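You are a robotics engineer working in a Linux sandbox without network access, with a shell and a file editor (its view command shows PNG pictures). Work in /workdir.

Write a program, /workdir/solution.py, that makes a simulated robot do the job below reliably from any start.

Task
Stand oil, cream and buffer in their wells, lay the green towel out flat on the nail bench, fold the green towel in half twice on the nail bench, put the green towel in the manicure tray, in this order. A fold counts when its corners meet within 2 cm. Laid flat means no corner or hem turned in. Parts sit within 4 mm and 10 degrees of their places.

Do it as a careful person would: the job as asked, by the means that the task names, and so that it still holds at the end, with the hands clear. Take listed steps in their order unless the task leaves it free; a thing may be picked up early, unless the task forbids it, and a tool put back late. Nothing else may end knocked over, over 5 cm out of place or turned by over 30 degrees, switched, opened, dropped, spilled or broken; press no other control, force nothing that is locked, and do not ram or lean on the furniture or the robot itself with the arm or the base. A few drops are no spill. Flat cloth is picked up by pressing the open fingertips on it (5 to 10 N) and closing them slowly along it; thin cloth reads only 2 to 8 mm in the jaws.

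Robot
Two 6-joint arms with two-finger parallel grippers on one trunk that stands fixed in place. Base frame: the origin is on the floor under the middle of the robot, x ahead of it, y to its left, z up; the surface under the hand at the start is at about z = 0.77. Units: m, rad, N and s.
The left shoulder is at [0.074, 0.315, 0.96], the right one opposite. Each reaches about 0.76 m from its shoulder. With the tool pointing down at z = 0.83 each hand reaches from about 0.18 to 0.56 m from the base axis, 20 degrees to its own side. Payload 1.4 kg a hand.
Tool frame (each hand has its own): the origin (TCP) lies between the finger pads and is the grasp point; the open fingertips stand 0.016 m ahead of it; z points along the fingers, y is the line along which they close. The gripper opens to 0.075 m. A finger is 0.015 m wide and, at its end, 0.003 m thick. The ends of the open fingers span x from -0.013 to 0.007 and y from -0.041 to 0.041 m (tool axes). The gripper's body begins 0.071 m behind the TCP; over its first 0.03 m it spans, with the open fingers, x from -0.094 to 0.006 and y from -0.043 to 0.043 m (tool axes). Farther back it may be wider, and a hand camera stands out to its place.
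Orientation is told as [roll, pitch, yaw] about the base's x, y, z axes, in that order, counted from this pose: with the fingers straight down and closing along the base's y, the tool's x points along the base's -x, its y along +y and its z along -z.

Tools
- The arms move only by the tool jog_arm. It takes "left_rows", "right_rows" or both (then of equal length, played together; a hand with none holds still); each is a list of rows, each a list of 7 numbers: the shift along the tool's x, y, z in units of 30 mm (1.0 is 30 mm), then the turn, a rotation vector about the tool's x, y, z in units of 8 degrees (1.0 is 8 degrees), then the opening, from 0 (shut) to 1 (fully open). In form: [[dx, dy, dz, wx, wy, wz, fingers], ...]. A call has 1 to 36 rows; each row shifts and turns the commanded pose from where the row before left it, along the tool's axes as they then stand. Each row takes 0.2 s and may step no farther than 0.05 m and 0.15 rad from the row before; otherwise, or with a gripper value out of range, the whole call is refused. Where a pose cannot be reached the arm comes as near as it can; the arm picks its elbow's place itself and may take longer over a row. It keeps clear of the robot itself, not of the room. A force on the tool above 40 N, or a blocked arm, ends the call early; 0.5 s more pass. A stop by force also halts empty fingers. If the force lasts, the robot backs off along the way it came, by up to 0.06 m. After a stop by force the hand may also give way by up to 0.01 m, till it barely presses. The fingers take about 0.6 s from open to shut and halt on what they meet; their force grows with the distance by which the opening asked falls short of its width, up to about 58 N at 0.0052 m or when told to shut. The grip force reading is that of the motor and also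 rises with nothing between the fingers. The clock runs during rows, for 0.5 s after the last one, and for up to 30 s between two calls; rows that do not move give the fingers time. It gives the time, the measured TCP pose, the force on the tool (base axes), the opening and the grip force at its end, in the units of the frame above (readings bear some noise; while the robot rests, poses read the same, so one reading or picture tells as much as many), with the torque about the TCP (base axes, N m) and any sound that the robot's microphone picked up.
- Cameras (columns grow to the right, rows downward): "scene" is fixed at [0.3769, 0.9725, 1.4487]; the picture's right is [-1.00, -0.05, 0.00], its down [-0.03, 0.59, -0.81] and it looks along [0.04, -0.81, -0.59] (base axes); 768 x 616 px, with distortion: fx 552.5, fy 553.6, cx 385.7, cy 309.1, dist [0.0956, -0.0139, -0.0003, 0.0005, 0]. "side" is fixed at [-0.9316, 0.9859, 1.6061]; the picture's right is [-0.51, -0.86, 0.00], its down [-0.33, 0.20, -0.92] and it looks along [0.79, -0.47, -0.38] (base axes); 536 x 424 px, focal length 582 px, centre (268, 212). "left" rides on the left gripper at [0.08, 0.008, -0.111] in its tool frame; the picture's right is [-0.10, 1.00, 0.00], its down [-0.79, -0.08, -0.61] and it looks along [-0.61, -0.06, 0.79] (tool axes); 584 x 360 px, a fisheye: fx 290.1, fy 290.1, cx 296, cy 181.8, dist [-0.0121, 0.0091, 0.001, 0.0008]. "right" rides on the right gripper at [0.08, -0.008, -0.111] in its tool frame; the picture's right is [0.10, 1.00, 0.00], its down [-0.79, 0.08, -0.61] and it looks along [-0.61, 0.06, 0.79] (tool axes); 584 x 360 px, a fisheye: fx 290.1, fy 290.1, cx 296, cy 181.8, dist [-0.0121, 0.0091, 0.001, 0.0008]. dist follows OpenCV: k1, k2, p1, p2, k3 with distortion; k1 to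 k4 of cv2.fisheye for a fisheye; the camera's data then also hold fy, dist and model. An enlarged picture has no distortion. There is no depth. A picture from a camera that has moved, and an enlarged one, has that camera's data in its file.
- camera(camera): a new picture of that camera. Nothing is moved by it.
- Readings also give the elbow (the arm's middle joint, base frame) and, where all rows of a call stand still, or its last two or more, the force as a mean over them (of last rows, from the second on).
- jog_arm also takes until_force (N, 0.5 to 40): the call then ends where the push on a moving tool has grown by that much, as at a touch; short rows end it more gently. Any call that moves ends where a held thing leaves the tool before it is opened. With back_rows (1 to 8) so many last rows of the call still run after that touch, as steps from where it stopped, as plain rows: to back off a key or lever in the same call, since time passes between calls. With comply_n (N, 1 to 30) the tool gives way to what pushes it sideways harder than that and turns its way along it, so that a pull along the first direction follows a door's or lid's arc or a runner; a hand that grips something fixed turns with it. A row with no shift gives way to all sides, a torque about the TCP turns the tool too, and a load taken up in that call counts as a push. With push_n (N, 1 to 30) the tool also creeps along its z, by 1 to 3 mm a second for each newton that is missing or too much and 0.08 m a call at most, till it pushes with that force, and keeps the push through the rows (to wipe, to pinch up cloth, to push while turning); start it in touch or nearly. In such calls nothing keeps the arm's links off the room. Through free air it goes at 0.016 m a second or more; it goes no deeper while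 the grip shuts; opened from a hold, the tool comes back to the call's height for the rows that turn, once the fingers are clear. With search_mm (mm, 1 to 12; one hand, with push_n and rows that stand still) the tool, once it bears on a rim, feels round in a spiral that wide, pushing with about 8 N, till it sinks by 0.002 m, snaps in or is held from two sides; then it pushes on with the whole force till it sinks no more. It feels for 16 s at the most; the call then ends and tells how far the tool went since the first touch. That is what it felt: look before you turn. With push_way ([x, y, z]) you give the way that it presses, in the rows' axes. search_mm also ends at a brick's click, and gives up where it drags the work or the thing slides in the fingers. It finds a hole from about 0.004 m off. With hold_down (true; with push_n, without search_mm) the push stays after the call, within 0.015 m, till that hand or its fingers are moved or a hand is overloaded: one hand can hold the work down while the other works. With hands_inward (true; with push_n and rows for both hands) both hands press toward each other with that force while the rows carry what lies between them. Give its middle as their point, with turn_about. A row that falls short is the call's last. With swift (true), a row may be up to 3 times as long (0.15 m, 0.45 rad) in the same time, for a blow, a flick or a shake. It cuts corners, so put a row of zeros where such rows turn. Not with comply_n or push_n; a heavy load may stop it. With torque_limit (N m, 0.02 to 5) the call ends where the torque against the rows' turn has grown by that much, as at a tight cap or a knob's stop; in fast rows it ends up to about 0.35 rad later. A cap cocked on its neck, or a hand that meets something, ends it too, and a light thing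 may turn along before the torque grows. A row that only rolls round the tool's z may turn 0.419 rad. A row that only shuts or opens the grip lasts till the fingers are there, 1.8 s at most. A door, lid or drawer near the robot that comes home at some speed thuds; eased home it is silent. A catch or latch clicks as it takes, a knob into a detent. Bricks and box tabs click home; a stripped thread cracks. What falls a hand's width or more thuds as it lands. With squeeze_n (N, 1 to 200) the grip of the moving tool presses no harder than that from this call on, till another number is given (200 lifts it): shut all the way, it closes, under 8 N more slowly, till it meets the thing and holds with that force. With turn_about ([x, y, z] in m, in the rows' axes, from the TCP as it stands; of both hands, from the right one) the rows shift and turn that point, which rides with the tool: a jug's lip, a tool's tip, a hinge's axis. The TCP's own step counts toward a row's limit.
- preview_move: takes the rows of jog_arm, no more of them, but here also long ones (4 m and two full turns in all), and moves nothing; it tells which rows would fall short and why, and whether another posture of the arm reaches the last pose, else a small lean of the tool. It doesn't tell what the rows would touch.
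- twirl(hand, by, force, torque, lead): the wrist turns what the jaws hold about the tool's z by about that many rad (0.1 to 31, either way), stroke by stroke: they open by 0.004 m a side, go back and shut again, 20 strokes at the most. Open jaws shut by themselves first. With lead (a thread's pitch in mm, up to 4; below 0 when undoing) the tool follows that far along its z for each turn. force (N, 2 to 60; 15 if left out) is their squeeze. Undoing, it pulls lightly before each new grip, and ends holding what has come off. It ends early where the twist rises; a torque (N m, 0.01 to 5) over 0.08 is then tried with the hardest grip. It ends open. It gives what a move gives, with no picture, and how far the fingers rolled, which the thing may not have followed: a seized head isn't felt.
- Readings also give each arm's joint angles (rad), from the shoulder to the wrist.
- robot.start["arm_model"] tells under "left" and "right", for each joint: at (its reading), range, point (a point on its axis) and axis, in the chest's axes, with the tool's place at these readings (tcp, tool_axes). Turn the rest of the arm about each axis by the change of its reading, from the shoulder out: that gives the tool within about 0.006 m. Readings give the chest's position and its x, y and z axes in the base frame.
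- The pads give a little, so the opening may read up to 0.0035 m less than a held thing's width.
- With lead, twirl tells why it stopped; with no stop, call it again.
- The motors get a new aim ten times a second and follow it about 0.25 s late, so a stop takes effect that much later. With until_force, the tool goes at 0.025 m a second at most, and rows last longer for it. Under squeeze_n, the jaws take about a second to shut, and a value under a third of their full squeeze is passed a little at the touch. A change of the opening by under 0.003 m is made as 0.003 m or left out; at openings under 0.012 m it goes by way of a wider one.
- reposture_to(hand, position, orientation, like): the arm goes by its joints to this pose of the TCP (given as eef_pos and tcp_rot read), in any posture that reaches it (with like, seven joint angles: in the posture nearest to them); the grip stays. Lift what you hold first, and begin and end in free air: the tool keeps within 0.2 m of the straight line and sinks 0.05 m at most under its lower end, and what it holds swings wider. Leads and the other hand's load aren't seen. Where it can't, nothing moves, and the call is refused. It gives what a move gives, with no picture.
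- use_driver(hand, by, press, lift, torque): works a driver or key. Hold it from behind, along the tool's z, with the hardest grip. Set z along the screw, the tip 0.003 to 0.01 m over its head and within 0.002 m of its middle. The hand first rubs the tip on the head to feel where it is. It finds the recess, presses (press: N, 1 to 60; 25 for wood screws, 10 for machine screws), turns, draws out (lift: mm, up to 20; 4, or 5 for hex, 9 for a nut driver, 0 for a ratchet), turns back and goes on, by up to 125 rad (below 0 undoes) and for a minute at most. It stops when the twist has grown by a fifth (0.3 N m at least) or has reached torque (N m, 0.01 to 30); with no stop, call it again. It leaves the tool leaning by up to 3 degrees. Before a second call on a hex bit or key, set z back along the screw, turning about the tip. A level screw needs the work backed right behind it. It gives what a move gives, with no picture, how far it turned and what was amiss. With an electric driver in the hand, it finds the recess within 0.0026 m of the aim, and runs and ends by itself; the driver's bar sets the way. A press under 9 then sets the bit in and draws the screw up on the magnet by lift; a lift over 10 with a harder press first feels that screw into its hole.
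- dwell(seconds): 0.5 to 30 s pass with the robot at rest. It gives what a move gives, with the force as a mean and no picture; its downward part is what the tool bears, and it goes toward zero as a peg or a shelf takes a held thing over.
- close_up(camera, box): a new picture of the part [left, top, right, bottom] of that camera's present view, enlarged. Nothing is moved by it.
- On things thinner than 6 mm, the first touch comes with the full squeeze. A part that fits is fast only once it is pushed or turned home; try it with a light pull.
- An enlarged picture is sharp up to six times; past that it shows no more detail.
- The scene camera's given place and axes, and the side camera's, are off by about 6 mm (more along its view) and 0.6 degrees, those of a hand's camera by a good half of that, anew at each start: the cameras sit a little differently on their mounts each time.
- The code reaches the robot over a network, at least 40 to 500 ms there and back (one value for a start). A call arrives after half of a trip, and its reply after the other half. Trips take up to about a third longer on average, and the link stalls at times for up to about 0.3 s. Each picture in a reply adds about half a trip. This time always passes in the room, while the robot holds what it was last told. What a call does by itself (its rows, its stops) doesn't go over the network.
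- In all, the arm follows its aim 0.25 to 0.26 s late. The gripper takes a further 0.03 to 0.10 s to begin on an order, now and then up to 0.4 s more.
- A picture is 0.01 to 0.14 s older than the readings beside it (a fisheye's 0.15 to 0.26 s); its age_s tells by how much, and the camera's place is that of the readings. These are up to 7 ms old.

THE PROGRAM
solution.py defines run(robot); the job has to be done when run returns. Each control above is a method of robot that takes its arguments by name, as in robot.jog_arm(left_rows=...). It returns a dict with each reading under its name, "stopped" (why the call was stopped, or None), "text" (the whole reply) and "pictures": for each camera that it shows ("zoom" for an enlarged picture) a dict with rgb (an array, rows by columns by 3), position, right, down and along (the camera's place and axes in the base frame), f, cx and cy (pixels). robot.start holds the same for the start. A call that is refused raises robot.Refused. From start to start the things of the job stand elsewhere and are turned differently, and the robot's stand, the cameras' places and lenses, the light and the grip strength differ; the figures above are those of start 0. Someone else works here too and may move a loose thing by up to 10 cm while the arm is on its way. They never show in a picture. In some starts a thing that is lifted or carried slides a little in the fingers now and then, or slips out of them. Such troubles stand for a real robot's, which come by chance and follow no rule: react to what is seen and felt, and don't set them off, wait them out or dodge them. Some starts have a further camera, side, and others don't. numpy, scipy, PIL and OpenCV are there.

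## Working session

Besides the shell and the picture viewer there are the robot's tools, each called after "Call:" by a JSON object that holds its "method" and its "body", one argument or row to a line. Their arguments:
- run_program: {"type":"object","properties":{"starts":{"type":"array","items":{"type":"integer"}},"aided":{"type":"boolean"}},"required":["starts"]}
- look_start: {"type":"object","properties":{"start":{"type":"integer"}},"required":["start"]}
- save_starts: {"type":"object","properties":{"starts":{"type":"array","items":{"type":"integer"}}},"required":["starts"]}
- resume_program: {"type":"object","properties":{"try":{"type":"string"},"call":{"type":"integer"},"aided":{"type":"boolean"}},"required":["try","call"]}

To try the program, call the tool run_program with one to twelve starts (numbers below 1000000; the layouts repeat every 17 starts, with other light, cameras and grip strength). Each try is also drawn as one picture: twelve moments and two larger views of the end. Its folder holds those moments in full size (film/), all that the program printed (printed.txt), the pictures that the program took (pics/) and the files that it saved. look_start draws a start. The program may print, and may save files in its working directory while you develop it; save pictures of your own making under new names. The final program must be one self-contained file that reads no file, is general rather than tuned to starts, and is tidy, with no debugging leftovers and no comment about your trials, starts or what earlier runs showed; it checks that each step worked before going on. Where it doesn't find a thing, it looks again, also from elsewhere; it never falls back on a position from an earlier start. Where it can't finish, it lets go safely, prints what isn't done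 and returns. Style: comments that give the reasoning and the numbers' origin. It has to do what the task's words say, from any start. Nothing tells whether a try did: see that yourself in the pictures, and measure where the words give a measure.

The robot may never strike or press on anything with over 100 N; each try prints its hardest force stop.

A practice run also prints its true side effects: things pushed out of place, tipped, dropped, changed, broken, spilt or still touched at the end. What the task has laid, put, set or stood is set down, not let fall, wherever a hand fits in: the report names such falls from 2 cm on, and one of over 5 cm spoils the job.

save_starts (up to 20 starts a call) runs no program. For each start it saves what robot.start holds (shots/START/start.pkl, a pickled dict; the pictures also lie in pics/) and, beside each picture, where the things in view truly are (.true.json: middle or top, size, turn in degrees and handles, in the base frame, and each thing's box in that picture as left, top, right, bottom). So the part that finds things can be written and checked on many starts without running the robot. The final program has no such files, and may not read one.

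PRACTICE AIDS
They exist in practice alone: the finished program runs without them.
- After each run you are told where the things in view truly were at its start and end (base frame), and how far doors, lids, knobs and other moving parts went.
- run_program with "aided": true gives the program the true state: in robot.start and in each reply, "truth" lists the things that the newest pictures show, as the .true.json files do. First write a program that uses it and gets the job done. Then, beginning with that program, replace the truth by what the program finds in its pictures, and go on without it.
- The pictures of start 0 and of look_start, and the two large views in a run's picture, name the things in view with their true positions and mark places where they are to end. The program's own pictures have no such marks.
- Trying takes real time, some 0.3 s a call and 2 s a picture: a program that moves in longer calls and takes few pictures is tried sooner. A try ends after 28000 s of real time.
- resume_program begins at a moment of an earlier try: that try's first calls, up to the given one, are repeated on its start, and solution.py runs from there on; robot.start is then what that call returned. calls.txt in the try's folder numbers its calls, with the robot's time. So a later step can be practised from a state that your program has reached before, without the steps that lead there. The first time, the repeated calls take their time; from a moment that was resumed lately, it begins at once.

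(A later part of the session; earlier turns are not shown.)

```bash
cd /workdir && cat src/a_head.py src/b_arm.py src/c_rig.py
```

```text
"""Stand oil, cream and buffer in their wells; lay the green towel flat, fold it twice, put it in the tray."""
import copy
import itertools

import cv2
import numpy as np
from scipy import ndimage
from scipy.optimize import least_squares
from scipy.spatial.transform import Rotation

BENCH_Z = 0.77      # the task's height of the bench; the calibration makes it exact
UP = np.array([0.0, 0.0, 1.0])
DOWN = np.diag([-1.0, 1.0, -1.0])   # the tool's axes at roll = pitch = yaw = 0
TIP = np.array([0.0, 0.0, 0.016])   # the fingertips, in the tool's axes
HANDS = ("left", "right")


class Trouble(Exception):
    """A step cannot be completed."""


class Lost(Trouble):
    """A thing is not where it should be, or no longer in the fingers: the step has to start afresh."""


def unit(v):
    v = np.asarray(v, float)
    return v / (np.linalg.norm(v, axis=-1, keepdims=True) + 1e-12)


def wrap(angle, period=2 * np.pi):
    return (angle + period / 2) % period - period / 2


def rot_x(a):
    c, s = np.cos(a), np.sin(a)
    return np.array([[1, 0, 0], [0, c, -s], [0, s, c]])


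def rot_y(a):
    c, s = np.cos(a), np.sin(a)
    return np.array([[c, 0, s], [0, 1, 0], [-s, 0, c]])


def rot_z(a):
    c, s = np.cos(a), np.sin(a)
    return np.array([[c, -s, 0], [s, c, 0], [0, 0, 1]])


def rot_vec(w):
    return Rotation.from_rotvec(w).as_matrix()


def vec_of(R):
    return Rotation.from_matrix(R).as_rotvec()


def aim(yaw=0.0, lean=0.0, roll=0.0):
    """Tool axes: rolled about the fingers' own line, leant away from the camera's side, then yawed."""
    return rot_z(yaw) @ rot_y(-lean) @ rot_z(roll) @ DOWN


def at(xy, z):
    return np.array([xy[0], xy[1], z], float)


def heading(v):
    return np.arctan2(v[1], v[0])


def way(angle):
    return np.array([np.cos(angle), np.sin(angle)])


def dist(a, b):
    return float(np.linalg.norm(np.asarray(a, float) - np.asarray(b, float)))


# ---------------------------------------------------------------------------------------------- arms

class Chain:
    """Closed-form kinematics of one arm, with its sizes taken from the robot's own arm model.

    The joints are a turret, three parallel pitch joints, a side tilt and a roll whose axis meets the tilt's.
    Angles count from: arm plane ahead, upper arm upright, each link in line with the one before it.
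    """

    USED = [0, 1, 3, 4, 5, 6]   # the model lists a seventh joint that does not move

    def __init__(self, model, chest):
        point = np.array(model["point"])[self.USED] + chest
        axis = unit(np.array(model["axis"])[self.USED])
        tcp, R = np.array(model["tcp"]) + chest, np.array(model["tool_axes"]).T
        wrist = point[5] + axis[5] * np.dot(point[4] - point[5], axis[5])
        self.base = at(point[0], point[1][2])
        self.ahead = dist(point[1][:2], point[0][:2])
        self.links = [dist(point[1], point[2]), dist(point[2], point[3]), dist(point[3], wrist)]
        self.tcp = R.T @ (tcp - wrist)
        q = self.solve(tcp, R)
        self.sign = np.sign(np.sum(self.jacobian(q)[3:].T * axis, axis=1))
        self.zero = q - self.sign * np.array(model["at"])[self.USED]
        self.low, self.high = np.sort(self.sign[:, None] * np.array(model["range"])[self.USED]
                                      + self.zero[:, None], axis=1).T

    def angles(self, readings):
        return self.sign * np.array(readings)[self.USED] + self.zero

    def frames(self, q):
        """The joints' points from the turret to the wrist, and the axes of the last link and of the tool."""
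        turret = rot_z(q[0])
        points = [self.base, self.base + turret[:, 0] * self.ahead]
        for length, pitch in zip(self.links, np.cumsum(q[1:4])):
            link = turret @ rot_y(pitch)
            points.append(points[-1] + link[:, 2] * length)
        return points, link, link @ rot_x(q[4]) @ rot_z(q[5])

    def pose(self, q):
        points, _, R = self.frames(q)
        return points[-1] + R @ self.tcp, R

    def jacobian(self, q):
        points, link, R = self.frames(q)
        axes = np.array([UP, link[:, 1], link[:, 1], link[:, 1], link[:, 0], R[:, 2]])
        levers = points[-1] + R @ self.tcp - np.array(points + points[-1:])
        return np.vstack([np.cross(axes, levers).T, axes.T])

    def solve(self, p, R):
        """Elbow-up angles for a pose; beyond the reach the elbow's angle comes out negative."""
        wrist = p - R @ self.tcp - self.base
        turret = heading(wrist)
        M = rot_z(-turret) @ R
        pitch = np.arctan2(M[0, 2], M[2, 2]) % (2 * np.pi)
        N = rot_y(-pitch) @ M
        a, b, c = self.links
        x = np.hypot(wrist[0], wrist[1]) - self.ahead - c * np.sin(pitch)
        z = wrist[2] - c * np.cos(pitch)
        cos_elbow = (x * x + z * z - a * a - b * b) / (2 * a * b)
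        elbow = np.arccos(max(cos_elbow, -1.0)) if cos_elbow <= 1 else 1 - cos_elbow
        shoulder = np.arctan2(x, z) - np.arctan2(b * np.sin(elbow), a + b * np.cos(elbow))
        return np.array([turret, shoulder, elbow, wrap(pitch - shoulder - elbow),
                         np.arctan2(-N[1, 2], N[2, 2]), np.arctan2(-N[0, 1], N[0, 0])])


def hand_blocks(gap):
    """Corners (tool axes) of convex blocks round each finger, the body, the wrist and the camera.

    Sizes are the task's, with the fingers' taper and the camera's box taken from pictures.
    """
    finger = np.array([[0.007, 0, 0.016], [-0.013, 0, 0.016], [0.007, 0.004, 0.016], [-0.013, 0.004, 0.016],
                       [0, 0, -0.071], [-0.085, 0, -0.071], [-0.005, 0.03, -0.06], [-0.08, 0.03, -0.06]])
    boxes = [((0.006, -0.094), (-0.046, 0.046), (-0.071, -0.101)), ((-0.008, -0.08), (-0.036, 0.036), (-0.101, -0.2)),
             ((0.07, 0.092), (-0.018, 0.018), (-0.101, -0.123)), ((0.0, 0.07), (-0.012, 0.012), (-0.11, -0.125))]
    return ([(finger + [0, gap / 2, 0]) * [1, side, 1] for side in (-1, 1)]
            + [np.array(list(itertools.product(*box))) for box in boxes])


def hand_points(p, R, gap):
    """Points, a centimetre apart at the most, on all edges and diagonals of the hand's blocks."""
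    first, second = np.triu_indices(8, 1)
    t = np.linspace(0, 1, 11)[:, None, None]
    return p + np.vstack([(t * b[first] + (1 - t) * b[second]).reshape(-1, 3) for b in hand_blocks(gap)]) @ R.T


class Solid:
    """An upright obstacle: a rectangle of these half sides, rounded out by a radius, up to a top."""

    def __init__(self, xy, top, half=(0.0, 0.0), yaw=0.0, radius=0.0):
        self.xy, self.top, self.half, self.R, self.radius = np.array(xy[:2]), top, half, rot_z(yaw)[:2, :2], radius

    def distance(self, points):
        beside = np.maximum(abs((points[:, :2] - self.xy) @ self.R) - self.half, 0)
        return np.maximum(np.hypot(*beside.T) - self.radius, points[:, 2] - self.top).min()


def clearance(points, solids):
    return min((solid.distance(points) for solid in solids), default=1.0)


HAND = np.vstack(hand_blocks(0.075))
# The wrist's motor, from the wrist's point and in the last link's axes, as measured in pictures of the arm.
MOTOR = np.array(list(itertools.product((-0.105, 0.035), (-0.036, 0.036), (-0.04, 0.04))))


class Arm:
    """One arm: what it reads, where it truly is, and what it was last told.

    The readings differ from the truth by an offset in each joint and a shift of the whole arm, both found by
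    calibrate(). Friction makes each joint rest a little behind its command, on the side it came from.
    """

    PLAY = np.array([5, 17, 18, 14, 12, 11]) * 1e-3     # rad: measured lag of each joint behind its command
    SAG = np.array([0, 2, -5, 2, 0, 0]) * 1e-3          # rad: the part of that lag that gravity gives
    MARGIN = np.array([0.1, 0.1, 0.1, 0.05, 0.1, 0.06])  # rad kept from the joints' ends, room for the lead
    STRAIGHT = 0.25                                     # rad: a straighter elbow is too near the singularity

    def __init__(self, name, start):
        self.name = name
        self.side = 1 if name == "left" else -1
        self.chain = Chain(start["arm_model"][name], np.array(start["chest position"]))
        self.offset, self.shift = np.zeros(6), np.zeros(3)
        self.mount_turn, self.mount_shift = np.zeros(3), np.zeros(3)
        self.fence = np.array([9.0, 9.0])   # the near right corner (x, y) of the ground that the mirror takes
        self.sides = np.zeros(6)            # the side of its play on which each joint's command lies
        self.read(start)
        self.command = self.q.copy()
        self.grip = min(self.gap / 0.075, 1.0)

    def read(self, reply):
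        self.reading = (np.array(reply[self.name + "_eef_pos"]),
                        Rotation.from_euler("xyz", reply[self.name + "_tcp_rot"]).as_matrix() @ DOWN)
        self.q = self.chain.angles(reply[self.name + "_joint angles"])
        p, R = self.chain.pose(self.q)
        # The pose is read with more digits than the angles, so it refines them.
        miss = np.r_[self.reading[0] - p, 0.2 * vec_of(self.reading[1] @ R.T)]
        J = self.chain.jacobian(self.q) * np.array([1, 1, 1, 0.2, 0.2, 0.2])[:, None]
        self.q = self.q + np.linalg.solve(J.T @ J + 0.002 * np.eye(6), J.T @ miss)
        self.gap = reply[self.name + "_opening"]
        self.force = np.array(reply[self.name + "_contact_force"])

    def pose(self, q=None):
        """The true pose of the TCP."""
        p, R = self.chain.pose((self.q if q is None else q) + self.offset)
        return p + self.shift, R

    def solve(self, p, R):
        """The readings at which the TCP truly has this pose."""
        return self.chain.solve(np.asarray(p) - self.shift, R) - self.offset

    def trespass(self, q):
        """How far the hand or the wrist reaches over the fence, whose side slants so that paths can round it."""
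        points, link, R = self.chain.frames(q + self.offset)
        body = points[-1] + self.shift + np.vstack([(self.chain.tcp + HAND) @ R.T, MOTOR @ link.T])
        return np.max(body[:, 0] - self.fence[0] - 2 * np.maximum(self.fence[1] - body[:, 1], 0))

    def room(self, p, R):
        """How far (rad) the pose keeps from the joints' limits and the fence; negative if it is not to be had."""
        q = self.solve(p, R)
        joints = min(np.min(q - self.chain.low - self.MARGIN), np.min(self.chain.high - self.MARGIN - q),
                     q[2] - self.STRAIGHT)
        return joints if joints < 0 else min(joints, -5 * self.trespass(q))

    def outward(self, p):
        """The heading from the turret to a point: the yaw at which the arm reaches farthest."""
        return heading(np.asarray(p)[:2] - self.chain.base[:2])

    def least_lean(self, p, yaw, least=0.0, most=1.6):
        """The smallest lean at which the tool reaches p with this yaw, or None."""
        for lean in np.arange(least, most + 1e-6, 0.025):
            if self.room(p, aim(yaw, lean)) > 0.02:
                return lean
        return None

    def tool_at(self, tip, yaw, least=0.0):
        """Axes that bring the fingertips to a place, as upright as may be; the yaw gives way if it must."""
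        out = self.outward(tip)
        for share in (1, 0.8, 0.6, 0.4, 0.2, 0):
            for lean in np.arange(least, 1.6, 0.025):
                R = aim(out + share * wrap(yaw - out), lean)
                # Leant far over, the camera hangs lower than the fingertips.
                if self.room(tip - R @ TIP, R) > 0.02 and tip[2] + (R @ [0.092, 0, -0.117])[2] > BENCH_Z + 0.012:
                    return R
        raise Lost("a place is out of the %s arm's reach" % self.name)

    def view_of(self, xy, yaw):
        """A pose from which the hand's camera sees a place on the bench from 0.3 m above it."""
        for lean, ahead in itertools.product(np.arange(0, 1.0, 0.05), (0.36, 0.2)):
            R = aim(yaw, lean)
            # Up to 0.55 rad ahead of the fingers' own line, nothing of the hand is in the camera's way.
            p = at(xy[:2] - way(yaw) * 0.3 * np.tan(lean + ahead), BENCH_Z + 0.3) - R @ [0.08, 0, -0.111]
            if self.room(p, R) > 0.02:
                return p, R
        raise Lost("the %s hand cannot look there" % self.name)

    def yaw(self):
        return heading(self.pose()[1][:, 1]) - np.pi / 2

    def lean(self):
        return np.arccos(np.clip(-self.pose()[1][2, 2], -1, 1))

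    def tip(self):
        p, R = self.pose()
        return p + R @ TIP

    def lead(self, path):
        """Commands for a path of angles: each joint is told to run ahead by its play, the way it moves."""
        ahead = np.clip(self.command - self.q - self.SAG, -1.4 * self.PLAY, 1.4 * self.PLAY)
        before, commands = self.q, []
        for q in path:
            step = q - before
            goal = np.sign(step) * np.maximum(0.85 * self.PLAY, np.sign(step) * ahead)
            ahead = ahead + np.clip(goal - ahead, -8 * abs(step), 8 * abs(step))
            commands.append(self.limited(q + ahead + self.SAG))
            before = q
        return commands

    def limited(self, q):
        return np.clip(q, np.maximum(self.chain.low + 0.015, [-9, -9, 0.12, -9, -9, -9]), self.chain.high - 0.015)

    def row(self, q0, q1, grip):
        (p0, R0), (p1, R1) = self.chain.pose(q0), self.chain.pose(q1)
        return [*(R0.T @ (p1 - p0) / 0.03).tolist(), *(np.degrees(vec_of(R0.T @ R1)) / 8).tolist(), float(grip)]


class Rig:
    """Both arms and the cameras, in true base coordinates."""

    ROW_TIME = 0.2

    def __init__(self, robot):
        self.robot = robot
        self.left, self.right = self.arms = [Arm(name, robot.start) for name in HANDS]
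        self.scene_turn, self.scene_shift = np.zeros(3), np.zeros(3)
        self.scene_frame = View(robot.start["pictures"]["scene"])
        self.reply = robot.start

    def other(self, arm):
        return self.right if arm is self.left else self.left

    def take(self, reply):
        self.reply = reply
        for arm in self.arms:
            arm.read(reply)

    def play(self, commands, grips=None, **options):
        """Send joint commands, one per row. Returns None, or why the call ended early."""
        count = max(len(c) for c in commands.values())
        plan = {arm: [arm.command] + list(c) + [c[-1]] * (count - len(c)) for arm, c in commands.items()}
        rows = {arm: [] for arm in plan}
        ends = []
        for k in range(count):
            # A row may be 0.05 m and 0.15 rad long; both hands' rows are split alike to stay in step.
            whole = [arm.row(qs[k], qs[k + 1], 0) for arm, qs in plan.items()]
            parts = int(max(max(np.linalg.norm(r[:3]) * 0.03 / 0.047, np.linalg.norm(r[3:6]) * 8 / 8.2)
                            for r in whole)) + 1
            for part in range(parts):
                ends.append({arm: qs[k] + (qs[k + 1] - qs[k]) * (part + 1) / parts for arm, qs in plan.items()})
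                for arm, qs in plan.items():
                    grip = grips[arm][k] if grips and arm in grips else arm.grip
                    rows[arm].append(arm.row(qs[k] + (qs[k + 1] - qs[k]) * part / parts, ends[-1][arm], grip))
        for first in range(0, len(ends), 36):
            last = min(first + 36, len(ends))
            self.take(self.robot.jog_arm(**{arm.name + "_rows": r[first:last] for arm, r in rows.items()}, **options))
            short = [value for key, value in self.reply.items() if "out of reach" in key]
            for arm in plan:
                arm.command, arm.grip = ends[last - 1][arm], rows[arm][last - 1][6]
            if self.reply["stopped"] or short:
                # The robot has put the command back to about where the tool is.
                for arm in plan:
                    arm.command = arm.q + arm.SAG
                log("stopped:", self.reply["stopped"] or short)
                return self.reply["stopped"] or short[0]
        return None

    def follow(self, paths, rest=1, free=True, **options):
        """Run paths of joint angles, one set per row, with the lead that cancels friction."""
        commands = {arm: arm.lead(list(path) + [path[-1]] * rest) for arm, path in paths.items()}
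        before = {arm: arm.q for arm in paths}
        stopped = self.play(commands, **options)
        if free and not stopped:
            for arm, path in paths.items():
                # A joint that ended in a clear move rests one play behind its command. That tells where the
                # command really is, which stops and pushes change without saying by how much.
                step = path[-1] - ([before[arm]] + list(path))[max(len(path) - 3, 0)]
                likely = arm.q + arm.SAG + np.sign(step) * arm.PLAY
                arm.command = arm.command + 0.6 * (abs(step) > 0.02) * (likely - arm.command)
                arm.sides = np.clip((arm.command - arm.q - arm.SAG) / arm.PLAY, -1, 1)
        return stopped

    def move(self, goals, speed=0.2, joints=False, **options):
        """Move to a pose (position, axes), or through a list of poses, for each arm in goals, in step."""
        goals = {arm: [arm.pose()] + (goal if isinstance(goal, list) else [goal]) for arm, goal in goals.items()}
        legs = max(len(g) for g in goals.values()) - 1
        goals = {arm: g + [g[-1]] * (legs + 1 - len(g)) for arm, g in goals.items()}
        lengths = [max(max(dist(g[k][0], g[k + 1][0]), 0.3 * np.linalg.norm(vec_of(g[k][1].T @ g[k + 1][1])))
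                       for g in goals.values()) + 1e-6 for k in range(legs)]
        marks = np.r_[0, np.cumsum(lengths)]
        count = int(np.ceil(marks[-1] / (speed * self.ROW_TIME)))
        paths = {arm: [] for arm in goals}
        for s in np.interp(np.linspace(0, marks[-1], count + 1)[1:], marks, np.arange(legs + 1)):
            k = min(int(s), legs - 1)
            for arm, g in goals.items():
                (p0, R0), (p1, R1), t = g[k], g[k + 1], s - k
                if joints:
                    q = (1 - t) * arm.solve(p0, R0) + t * arm.solve(p1, R1)
                else:
                    q = arm.solve((1 - t) * np.asarray(p0) + t * np.asarray(p1), R0 @ rot_vec(t * vec_of(R0.T @ R1)))
                over = arm.trespass(q)
                if over > 0:
                    p, R = arm.pose(q)
                    q = arm.solve(p - [over, 0, 0], R)
                paths[arm].append(q)
        for arm, path in paths.items():
            beyond = max(np.abs(arm.limited(q) - q).max() for q in path)
            if beyond > 0.06:
                raise Lost("a pose is out of the %s arm's reach" % arm.name)
            paths[arm] = [arm.limited(q) for q in path]
        return self.follow(paths, **options)

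    def settle(self, goals, within=0.002, tries=4):
        """Repeat small corrections until each tool is within this distance of its goal; a degree counts as 1 mm."""
        for _ in range(tries):
            off = {arm: (p, R) for arm, (p, R) in goals.items()
                   if max(dist(arm.pose()[0], p), 0.057 * np.linalg.norm(vec_of(arm.pose()[1].T @ R))) > within}
            if not off or self.move(off, speed=0.1):
                return

    def inch(self, arm, steps):
        """Urge some joints on by a few mrad and let the others rest. Joints stick and slip, so this has to be repeated."""
        sides = np.sign(steps)
        self.play({arm: [arm.command + 0.6 * arm.PLAY * (sides - arm.sides) + steps] * 2})
        arm.sides = sides

    def fingers(self, openings, rows=1, **options):
        """Set the fingers (1 is fully open) over so many rows, without moving."""
        return self.play({arm: [arm.command] * rows for arm in openings},
                         {arm: np.linspace(arm.grip, to, rows + 1)[1:] for arm, to in openings.items()}, **options)

    def park(self, *arms):
        """Swing the arms out to the sides, behind the bench's front edge, where they hide nothing."""
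        goals = {}
        for arm in arms or self.arms:
            goal = np.array([0.2, 0.53 * arm.side, 1.02]), aim(0.9 * arm.side, 0.25)
            if dist(arm.pose()[0], goal[0]) > 0.03:
                goals[arm] = goal
        if goals:
            self.travel(goals)

    def travel(self, goals, height=0.94, **options):
        """Go to far poses by way of a height that clears everything on the bench in front of the mirror."""
        paths = {}
        for arm, (p1, R1) in goals.items():
            p0, R0 = arm.pose()
            paths[arm] = [self.raised(arm, p0, R0, height), self.raised(arm, p1, R1, height), (p1, R1)]
        return self.move(paths, joints=True, speed=0.22, **options)

    @staticmethod
    def raised(arm, p, R, height):
        """The pose lifted to a height; leant outward and drawn in as far as the arm needs to get there."""
        if p[2] >= height:
            return p, R
        out = at(unit((p - arm.chain.base)[:2]), 0)
        for more in np.linspace(0, 1, 21):
            for back in np.linspace(0, 0.1 * more, 3):
                pose = at(p, height) - back * out, rot_vec(more * np.cross(out, UP)) @ R
                if arm.room(*pose) > 0:
                    return pose
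        return p, R

    def look(self, arm=None, at_points=None):
        """A picture from an arm's camera or the scene camera, enlarged to these points if some are given."""
        name = arm.name if arm else "scene"
        if at_points is None:
            picture = self.robot.camera(camera=name)["pictures"][name]
        else:
            frame = self.placed(self.scene_frame.copy(), None) if arm is None else self.hand_frame(arm)
            uv, size = frame.project(at_points), np.array(frame.rgb.shape[1::-1])
            low, high = np.clip(uv.min(0), 0, size - 60), np.clip(uv.max(0), 60, size)
            box = [int(low[0]), int(low[1]), int(high[0]), int(high[1])]
            picture = self.robot.close_up(camera=name, box=box)["pictures"]["zoom"]
        return self.placed(View(picture), arm)

    def hand_frame(self, arm):
        """The view that the arm's camera has now, without taking a picture."""
        start = self.robot.start
        view = View(start["pictures"][arm.name])
        p, R = Arm(arm.name, start).reading
        view.p, view.R = arm.reading[0] + arm.reading[1] @ R.T @ (view.p - p), arm.reading[1] @ R.T @ view.R
        return self.placed(view, arm)

    def placed(self, view, arm):
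        """Put a picture's camera where the calibration says it truly is."""
        view.arm = arm
        if arm is None:
            view.given = view.p, view.R
        else:
            p, R = arm.reading
            view.q, view.given = arm.q, (R.T @ (view.p - p), R.T @ view.R)
        view.p, view.R = self.camera_pose(view)
        view.hands = [(a.pose(), a.gap) for a in self.arms]
        return view

    def camera_pose(self, view):
        p, R = view.given
        if view.arm is None:
            return p + self.scene_shift, rot_vec(self.scene_turn) @ R
        tcp, axes = view.arm.pose(view.q)
        return tcp + axes @ (p + view.arm.mount_shift), axes @ rot_vec(view.arm.mount_turn) @ R
```

```bash
cd /workdir && cat src/h_cloth.py src/i_pinch.py
```

```text
# -------------------------------------------------------------------------------------- seeing the towel

LONG, SHORT = 0.40, 0.27    # the towel's sides, measured in pictures of it lying flat
CLOTH_Z = BENCH_Z + 0.003   # the top of one layer


def greenness(view):
    """Above zero on the towel. Its green exceeds its red by 6 to 25 %; on wood, white and grey it does not."""
    r, g, b = np.moveaxis(blurred(view.rgb, 0.8), -1, 0)
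    return np.minimum((g - r) / (g + r + 20), (g - b) / (g + b + 20) + 0.02) - 0.02


class Cloth:
    """The towel's outline from above, as far as some pictures show it."""

    plan = Plan((0.12, -0.72), (0.9, 0.66), 0.0015)

    def __init__(self, views, z=CLOTH_Z):
        # Each spot is taken from the nearest camera that sees it.
        nearest, green = np.full(self.plan.shape, np.inf), np.full(self.plan.shape, np.nan)
        for view in views:
            image = self.plan.draw(view, np.where(view.hidden(), np.float32("nan"), greenness(view)), z, np.nan)
            away = np.where(np.isnan(image), np.inf, np.linalg.norm(self.plan.xy - view.p[:2], axis=-1))
            green, nearest = np.where(away < nearest, image, green), np.minimum(away, nearest)
        self.views, self.z = views, z  #DEV
        self.unseen = ndimage.binary_dilation(np.isnan(green), iterations=2)
        green = ndimage.binary_opening(green > 0, iterations=1)
        # A finger may cut the towel in two in the picture, so pieces count as one across narrow hidden strips.
        near = ndimage.distance_transform_edt(~green) < 0.03 / self.plan.step
        labels, count = ndimage.label(green | (near & self.unseen))
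        sizes = np.bincount(labels[green], minlength=count + 1)
        self.mask = ndimage.binary_fill_holes(green & (labels == np.argmax(sizes)))
        self.area = self.mask.sum() * self.plan.step ** 2
        self.inside = ndimage.distance_transform_edt(self.mask) * self.plan.step
        bare = ndimage.binary_dilation(~self.mask & ~self.unseen, iterations=2)
        self.outline = self.plan.xy[self.mask & bare & (self.inside < 1.1 * self.plan.step)]

    def extreme(self, direction, near=None, within=1.0):
        """The outline's farthest point in a direction, of those within some distance of a place."""
        points = self.outline
        if near is not None:
            points = points[np.linalg.norm(points - near, axis=1) < within]
        if len(points) < 20:
            raise Lost("the towel is not where it was expected")
        reach = points @ unit(direction)
        return points[reach > reach.max() - 0.001].mean(0)

    def border(self, xy, direction, band):
        """Where the towel ends on a line from a place on it, from the outline within a band on either side of it."""
        along, aside = ((self.outline - xy) @ np.c_[direction, way(heading(direction) + np.pi / 2)]).T
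        ends = along[(abs(aside) < band) & (along > 0.02)]
        if len(ends) < 8:
            raise Lost("the towel is not where it was expected")
        return xy + direction * np.median(ends)

    def centre(self, xy, direction, band):
        """The middle between the towel's two borders on a line."""
        return (self.border(xy, direction, band) + self.border(xy, -direction, band)) / 2

    def rectangle(self):
        """The corners of the least rectangle round the towel: near left, near right, far right, far left."""
        if len(self.outline) < 20:
            raise Lost("the towel is not in sight")
        box = cv2.boxPoints(cv2.minAreaRect((self.outline * 1000).astype(np.float32))) / 1000
        box = box[np.argsort([heading(c - box.mean(0)) for c in box])]
        return np.roll(box, -np.argmax(box @ [-1, 1]), axis=0)

    def shortfall(self, corners):
        """How far the bare bench reaches into a rectangle, at the worst place."""
        depth = np.full(self.plan.shape, np.inf)
        for a, b in zip(corners, np.roll(corners, -1, axis=0)):
            depth = np.minimum(depth, (self.plan.xy - a) @ way(heading(b - a) + np.pi / 2))
        return depth[~self.mask & ~self.unseen].max()

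    def is_corner(self, point):
        """Whether the outline makes about a right angle at a point, as a corner that lies free does."""
        ring = [point + radius * way(a) for radius in (0.03, 0.05) for a in np.radians(np.arange(0, 360, 2))]
        angle = 360 * np.mean(self.plan.value(self.mask, ring))
        log('  angle', mm(point), round(angle), 'true off', mm(off_corner(point)))
        return 65 < angle < 110


# ------------------------------------------------------------------------------------- handling the towel

class Hands:
    """The moves that the work on the towel is made of. Places are those of the fingertips."""

    EMPTY = 0.0012      # shut on nothing the jaws read 0; each layer of towel adds 1.8 mm
    MOST_LEAN = 0.75    # rad: with the tips on the bench, more lean would bring the camera within 2 cm of it
    PRESS = 0.014       # the arm gives about 2 mm to a newton, so this much lag is the 5 to 10 N a pinch needs
    OPENING = 0.048     # the towel is too stiff to buckle between fingers much closer than this

    def __init__(self, rig, bench, solids):
        self.rig, self.bench, self.solids = rig, bench, solids
        self.holding = {}   # for each arm that holds the towel: where it was pinched, from the corner
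        self.pinched = {}   # for each arm: where its fingertips last shut

    @staticmethod
    def pose(tip, R):
        return np.asarray(tip) - R @ TIP, R

    def travel(self, goals, height=0.94):
        if self.rig.travel(goals, height=height, rest=2):
            raise Lost("an arm was stopped on its way")

    def survey(self, places, z=CLOTH_Z, yaw=None):
        """Look at a place on the bench with each of these arms, from 0.3 m above it."""
        goals = {}
        for arm, xy in places.items():
            arm.grip, goals[arm] = 1.0, arm.view_of(xy, arm.outward(xy) if yaw is None else yaw)
        self.travel(goals)
        return Cloth([self.rig.look(arm) for arm in goals], z)

    def overview(self):
        """The towel as the scene camera sees it, with the arms out of the way."""
        self.rig.park()
        return Cloth([self.rig.look(None, [self.bench.place(u, v) for u in (-0.05, 0.42) for v in (-0.55, 0.3)])])

    def grasp(self, arm, cloth, point, opening, chord, margin=0.007):
        """A pinch as near to a point as both fingertips still stand on the towel, closing along a chord if it can."""
        around = point + Plan((-0.06, -0.06), (0.06, 0.06), 0.001).xy.reshape(-1, 2)
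        options = []
        for turn in np.radians(np.arange(-60, 61, 15)):
            yaw = wrap(heading(chord) + np.pi / 2 + turn - arm.outward(point), np.pi) + arm.outward(point)
            tips = [around + k * way(yaw + np.pi / 2) * (opening / 2 + 0.002) for k in (-1, 0, 1)]
            inside = np.min([np.minimum(cloth.plan.value(cloth.inside, xy), xy[:, 0] - self.bench.edge - 0.004)
                             for xy in tips], 0)
            far = np.linalg.norm(around - point, axis=1) + (inside < margin)
            xy = around[np.argmin(far)]
            for lean in np.arange(0, self.MOST_LEAN, 0.025) if far.min() < 1 else ():
                poses = [self.pose(at(xy + shift * unit(chord), BENCH_Z + h), aim(yaw, lean))
                         for shift in (0, opening / 2 + 0.01) for h in (-0.01, 0.1)]
                if min(arm.room(*pose) for pose in poses) > 0.02:
                    if clearance(hand_points(poses[0][0] + 0.01 * UP, poses[0][1], opening), self.solids) > 0.004:
                        options.append((far.min() + 0.02 * lean + 0.03 * abs(turn), xy, aim(yaw, lean)))
                    break
        if not options:
            raise Lost("the %s hand finds no pinch there" % arm.name)
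        return min(options, key=lambda option: option[0])[1:]

    def pinch(self, cloth, wanted):
        """Pinch up the towel at corners.

        wanted gives for each arm the corner, the way it points, and the way the towel will be stretched from it.
        """
        rig = self.rig
        for attempt in range(3):
            opening = self.OPENING + 0.01 * attempt
            todo = {arm: want for arm, want in wanted.items() if arm not in self.holding}
            above = {}
            for arm, (corner, _, chord) in todo.items():
                xy, R = self.grasp(arm, cloth, corner, opening, chord)
                arm.grip, above[arm] = opening / 0.075, self.pose(at(xy, BENCH_Z + 0.07), R)
            self.travel(above, 0 if attempt else 0.92)
            plans, offsets = {}, {}
            for arm, (corner, pointing, chord) in todo.items():
                near = Cloth([rig.look(arm)])
                corner = near.extreme(pointing, corner, 0.06)
                xy, R = self.grasp(arm, near, corner, opening, chord)
                # The finger on the towel's side stays put and the other one sweeps the corner toward it.
                sweep = unit(R[:2, 1]) * np.dot(R[:2, 1], unit(chord)) * opening / 2
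                plans[arm], offsets[arm] = (xy, R, sweep), xy + sweep - corner
                log(' corner', arm.name, mm(corner), 'true off', mm(off_corner(corner)), 'pinch off', mm(xy - corner), 'taken', mm(offsets[arm]))
            self.holding.update({arm: offsets[arm] for arm in self.take(plans)})
            if all(arm in self.holding for arm in wanted):
                return
        raise Lost("the towel does not come up in the fingers")

    def take(self, plans, press=PRESS, z=CLOTH_Z, within=0.003):
        """Press the open fingertips on the towel, shut them slowly and lift a little. Returns the arms that hold it.

        plans gives for each arm the place, the tool's axes, and how far the hand moves while it shuts.
        """
        rig = self.rig
        poses = lambda height: {arm: self.pose(at(xy, z + height), R) for arm, (xy, R, _) in plans.items()}
        rig.move(poses(0.015), speed=0.12)
        rig.settle(poses(0.015), within, 2)
        self.press(poses(0), press)
        for a in plans: log(' press', a.name, mm(a.tip() - at(plans[a][0], BENCH_Z)), a.force, 'lean %.0f yaw %.0f open %.0f' % (np.degrees(a.lean()), np.degrees(a.yaw()), a.gap * 1000))
        commands, grips, shares = {}, {}, np.minimum(np.arange(1, 13) / 10, 1)
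        for arm, (_, _, sweep) in plans.items():
            p, R = arm.pose()
            step = arm.solve(p + at(sweep, -0.001), R) - arm.q
            commands[arm] = [arm.command + step * t for t in shares]
            grips[arm] = arm.grip * (1 - shares)
        stopped = rig.play(commands, grips)
        for _ in range(3):
            stopped = stopped and rig.fingers({arm: 0.0 for arm in plans})
        self.pinched = {arm: arm.tip()[:2] for arm in plans}
        for a in plans: log(' shut', a.name, mm(a.tip() - at(plans[a][0], BENCH_Z)), mm(a.gap), snap(rig, 'shut', a))
        rig.move({arm: self.pose(arm.tip() + [0, 0, 0.025], R) for arm, (_, R, _) in plans.items()}, speed=0.1)
        log(' took', [(a.name, mm(a.gap)) for a in plans], tw())
        return [arm for arm in plans if arm.gap > self.EMPTY]

    def press(self, poses, lag):
        """Go down until each tool trails its command by this much, wherever the surface turns out to be."""
        paths = {arm: [arm.solve(p + [0, 0, z], R) for z in np.linspace(0.011, -lag, 6)] for arm, (p, R) in poses.items()}
        self.rig.follow(paths, free=False)
        depth = {arm: lag for arm in poses}
        for _ in range(3):
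            more = {}
            for arm, (p, R) in poses.items():
                missing = lag - (arm.pose()[0][2] - (p[2] - depth[arm]))
                if missing > 0.003:
                    step = arm.solve(p - [0, 0, depth[arm] + missing], R) - arm.solve(p - [0, 0, depth[arm]], R)
                    more[arm], depth[arm] = [arm.command + step] * 2, depth[arm] + missing
            if not more or self.rig.play(more):
                return

    def carry(self, routes, speed=0.2, rest=1):
        """Move the fingertips through places, each given with the yaw wanted there (None: the arm's own line)."""
        goals = {}
        for arm, route in routes.items():
            goals[arm], p0, yaw0, lean0 = [], arm.tip(), arm.yaw(), arm.lean()
            for leg, (p1, yaw1) in enumerate(route):
                yaw1 = yaw0 + wrap((arm.outward(p1) if yaw1 is None else yaw1) - yaw0)
                for t in np.linspace(0, 1, 7)[1:]:
                    tip = p0 + t * (np.asarray(p1) - p0)
                    R = arm.tool_at(tip, yaw0 + t * (yaw1 - yaw0), lean0 * (1 - t) * (leg == 0))
                    goals[arm].append(self.pose(tip, R))
                p0, yaw0 = np.asarray(p1), yaw1
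        self.convey(goals, speed, rest)

    def convey(self, goals, speed, rest=1):
        """Move through poses with the towel in the fingers."""
        stopped = self.rig.move(goals, speed=speed, rest=rest)
        if any(arm.gap < self.EMPTY for arm in self.holding):
            raise Lost("the towel slipped from the fingers")
        if stopped:
            raise Lost("a move with the towel was stopped")

    def steady(self, arm, tips, yaw):
        """The most upright axes with which the fingertips reach all these places, so that what they hold is not tilted."""
        return aim(yaw, self.least_lean(arm, [(tip, yaw, 0.0) for tip in tips]))

    @staticmethod
    def tilted(yaw, lean, tilt):
        """Tool axes that are leant, and then tilted toward the side of the left finger."""
        return rot_z(yaw) @ rot_x(tilt) @ aim(0, lean)

    def least_lean(self, arm, stops):
        """The least lean that does for all these places of the fingertips, each with its yaw and tilt."""
        for lean in np.arange(0, self.MOST_LEAN, 0.025):
            if min(arm.room(*self.pose(tip, self.tilted(yaw, lean, tilt))) for tip, yaw, tilt in stops) > 0.02:
                return lean
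        raise Lost("a place is out of the %s arm's reach" % arm.name)

    def slanted(self, arm, tip, R, least=0.0):
        """The tool's pose with the fingertips at a place, tilted outward from these axes as little as the arm needs."""
        for tilt in np.arange(least, 1.2, 0.02):
            pose = self.pose(tip, rot_y(-tilt) @ R)
            if arm.room(*pose) > 0.02:
                return pose
        raise Lost("a place is out of the %s arm's reach" % arm.name)

    def span(self, length):
        """The distance between the hands at which a hem of this length, held at its corners, is just taut."""
        return length - sum(np.linalg.norm(offset) for offset in self.holding.values())

    def stretched(self, span, stations, speed=0.15, rest=1, middle=0.0):
        """Carry the towel through places (u, h) with the hands side by side, so far apart."""
        # Beyond 0.18 m from the bench's middle a hand would meet the extractor or the tray.
        self.carry({arm: [(self.bench.place(u, middle + arm.side * min(span / 2, 0.18), h), 0.0) for u, h in stations]
                    for arm in self.rig.arms}, speed, rest)

    def release(self, arms, opening=0.026, toward=None, away=(0, 0, 0)):
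        """Open the fingers, draw them away and lift them clear.

        A hand for which toward has a direction moves that way as it opens, so that its other finger stays put.
        """
        rig, commands, grips = self.rig, {}, {}
        for arm in arms:
            p, R = arm.pose()
            side = np.sign(np.dot(R[:, 1], toward[arm])) if toward else 0
            step = arm.solve(p + side * R[:, 1] * opening / 2, R) - arm.q
            commands[arm] = arm.lead([arm.q + step * t for t in np.linspace(0, 1, 6)[1:]])
            grips[arm] = np.linspace(0, opening / 0.075, 6)[1:]
            self.holding.pop(arm, None)
        if rig.play(commands, grips):
            rig.fingers({arm: opening / 0.075 for arm in arms})
        if any(away): log(' open', tw(), snap(rig, 'open', arms[0]))
        poses = {arm: (arm.pose()[0] + away, arm.pose()[1]) for arm in arms}
        rig.move({arm: [(p, R), rig.raised(arm, p, R, p[2] + 0.07)] for arm, (p, R) in poses.items()}, speed=0.15)

    def put_down(self):
        """Lower whatever is still held onto the middle of the bench and let go."""
        self.holding = {arm: np.zeros(2) for arm in self.rig.arms if self.EMPTY < arm.gap < 0.03 and arm.grip < 0.1}
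        arms = list(self.holding)
        if len(arms) == 1:
            self.rig.park(self.rig.other(arms[0]))
        try:
            if arms:
                self.carry({arm: [(self.bench.place(0.14, 0.12 * arm.side, 0.03), None)] for arm in arms})
        except Lost:
            pass    # it is being let go anyway
        if arms:
            self.release(arms)
```

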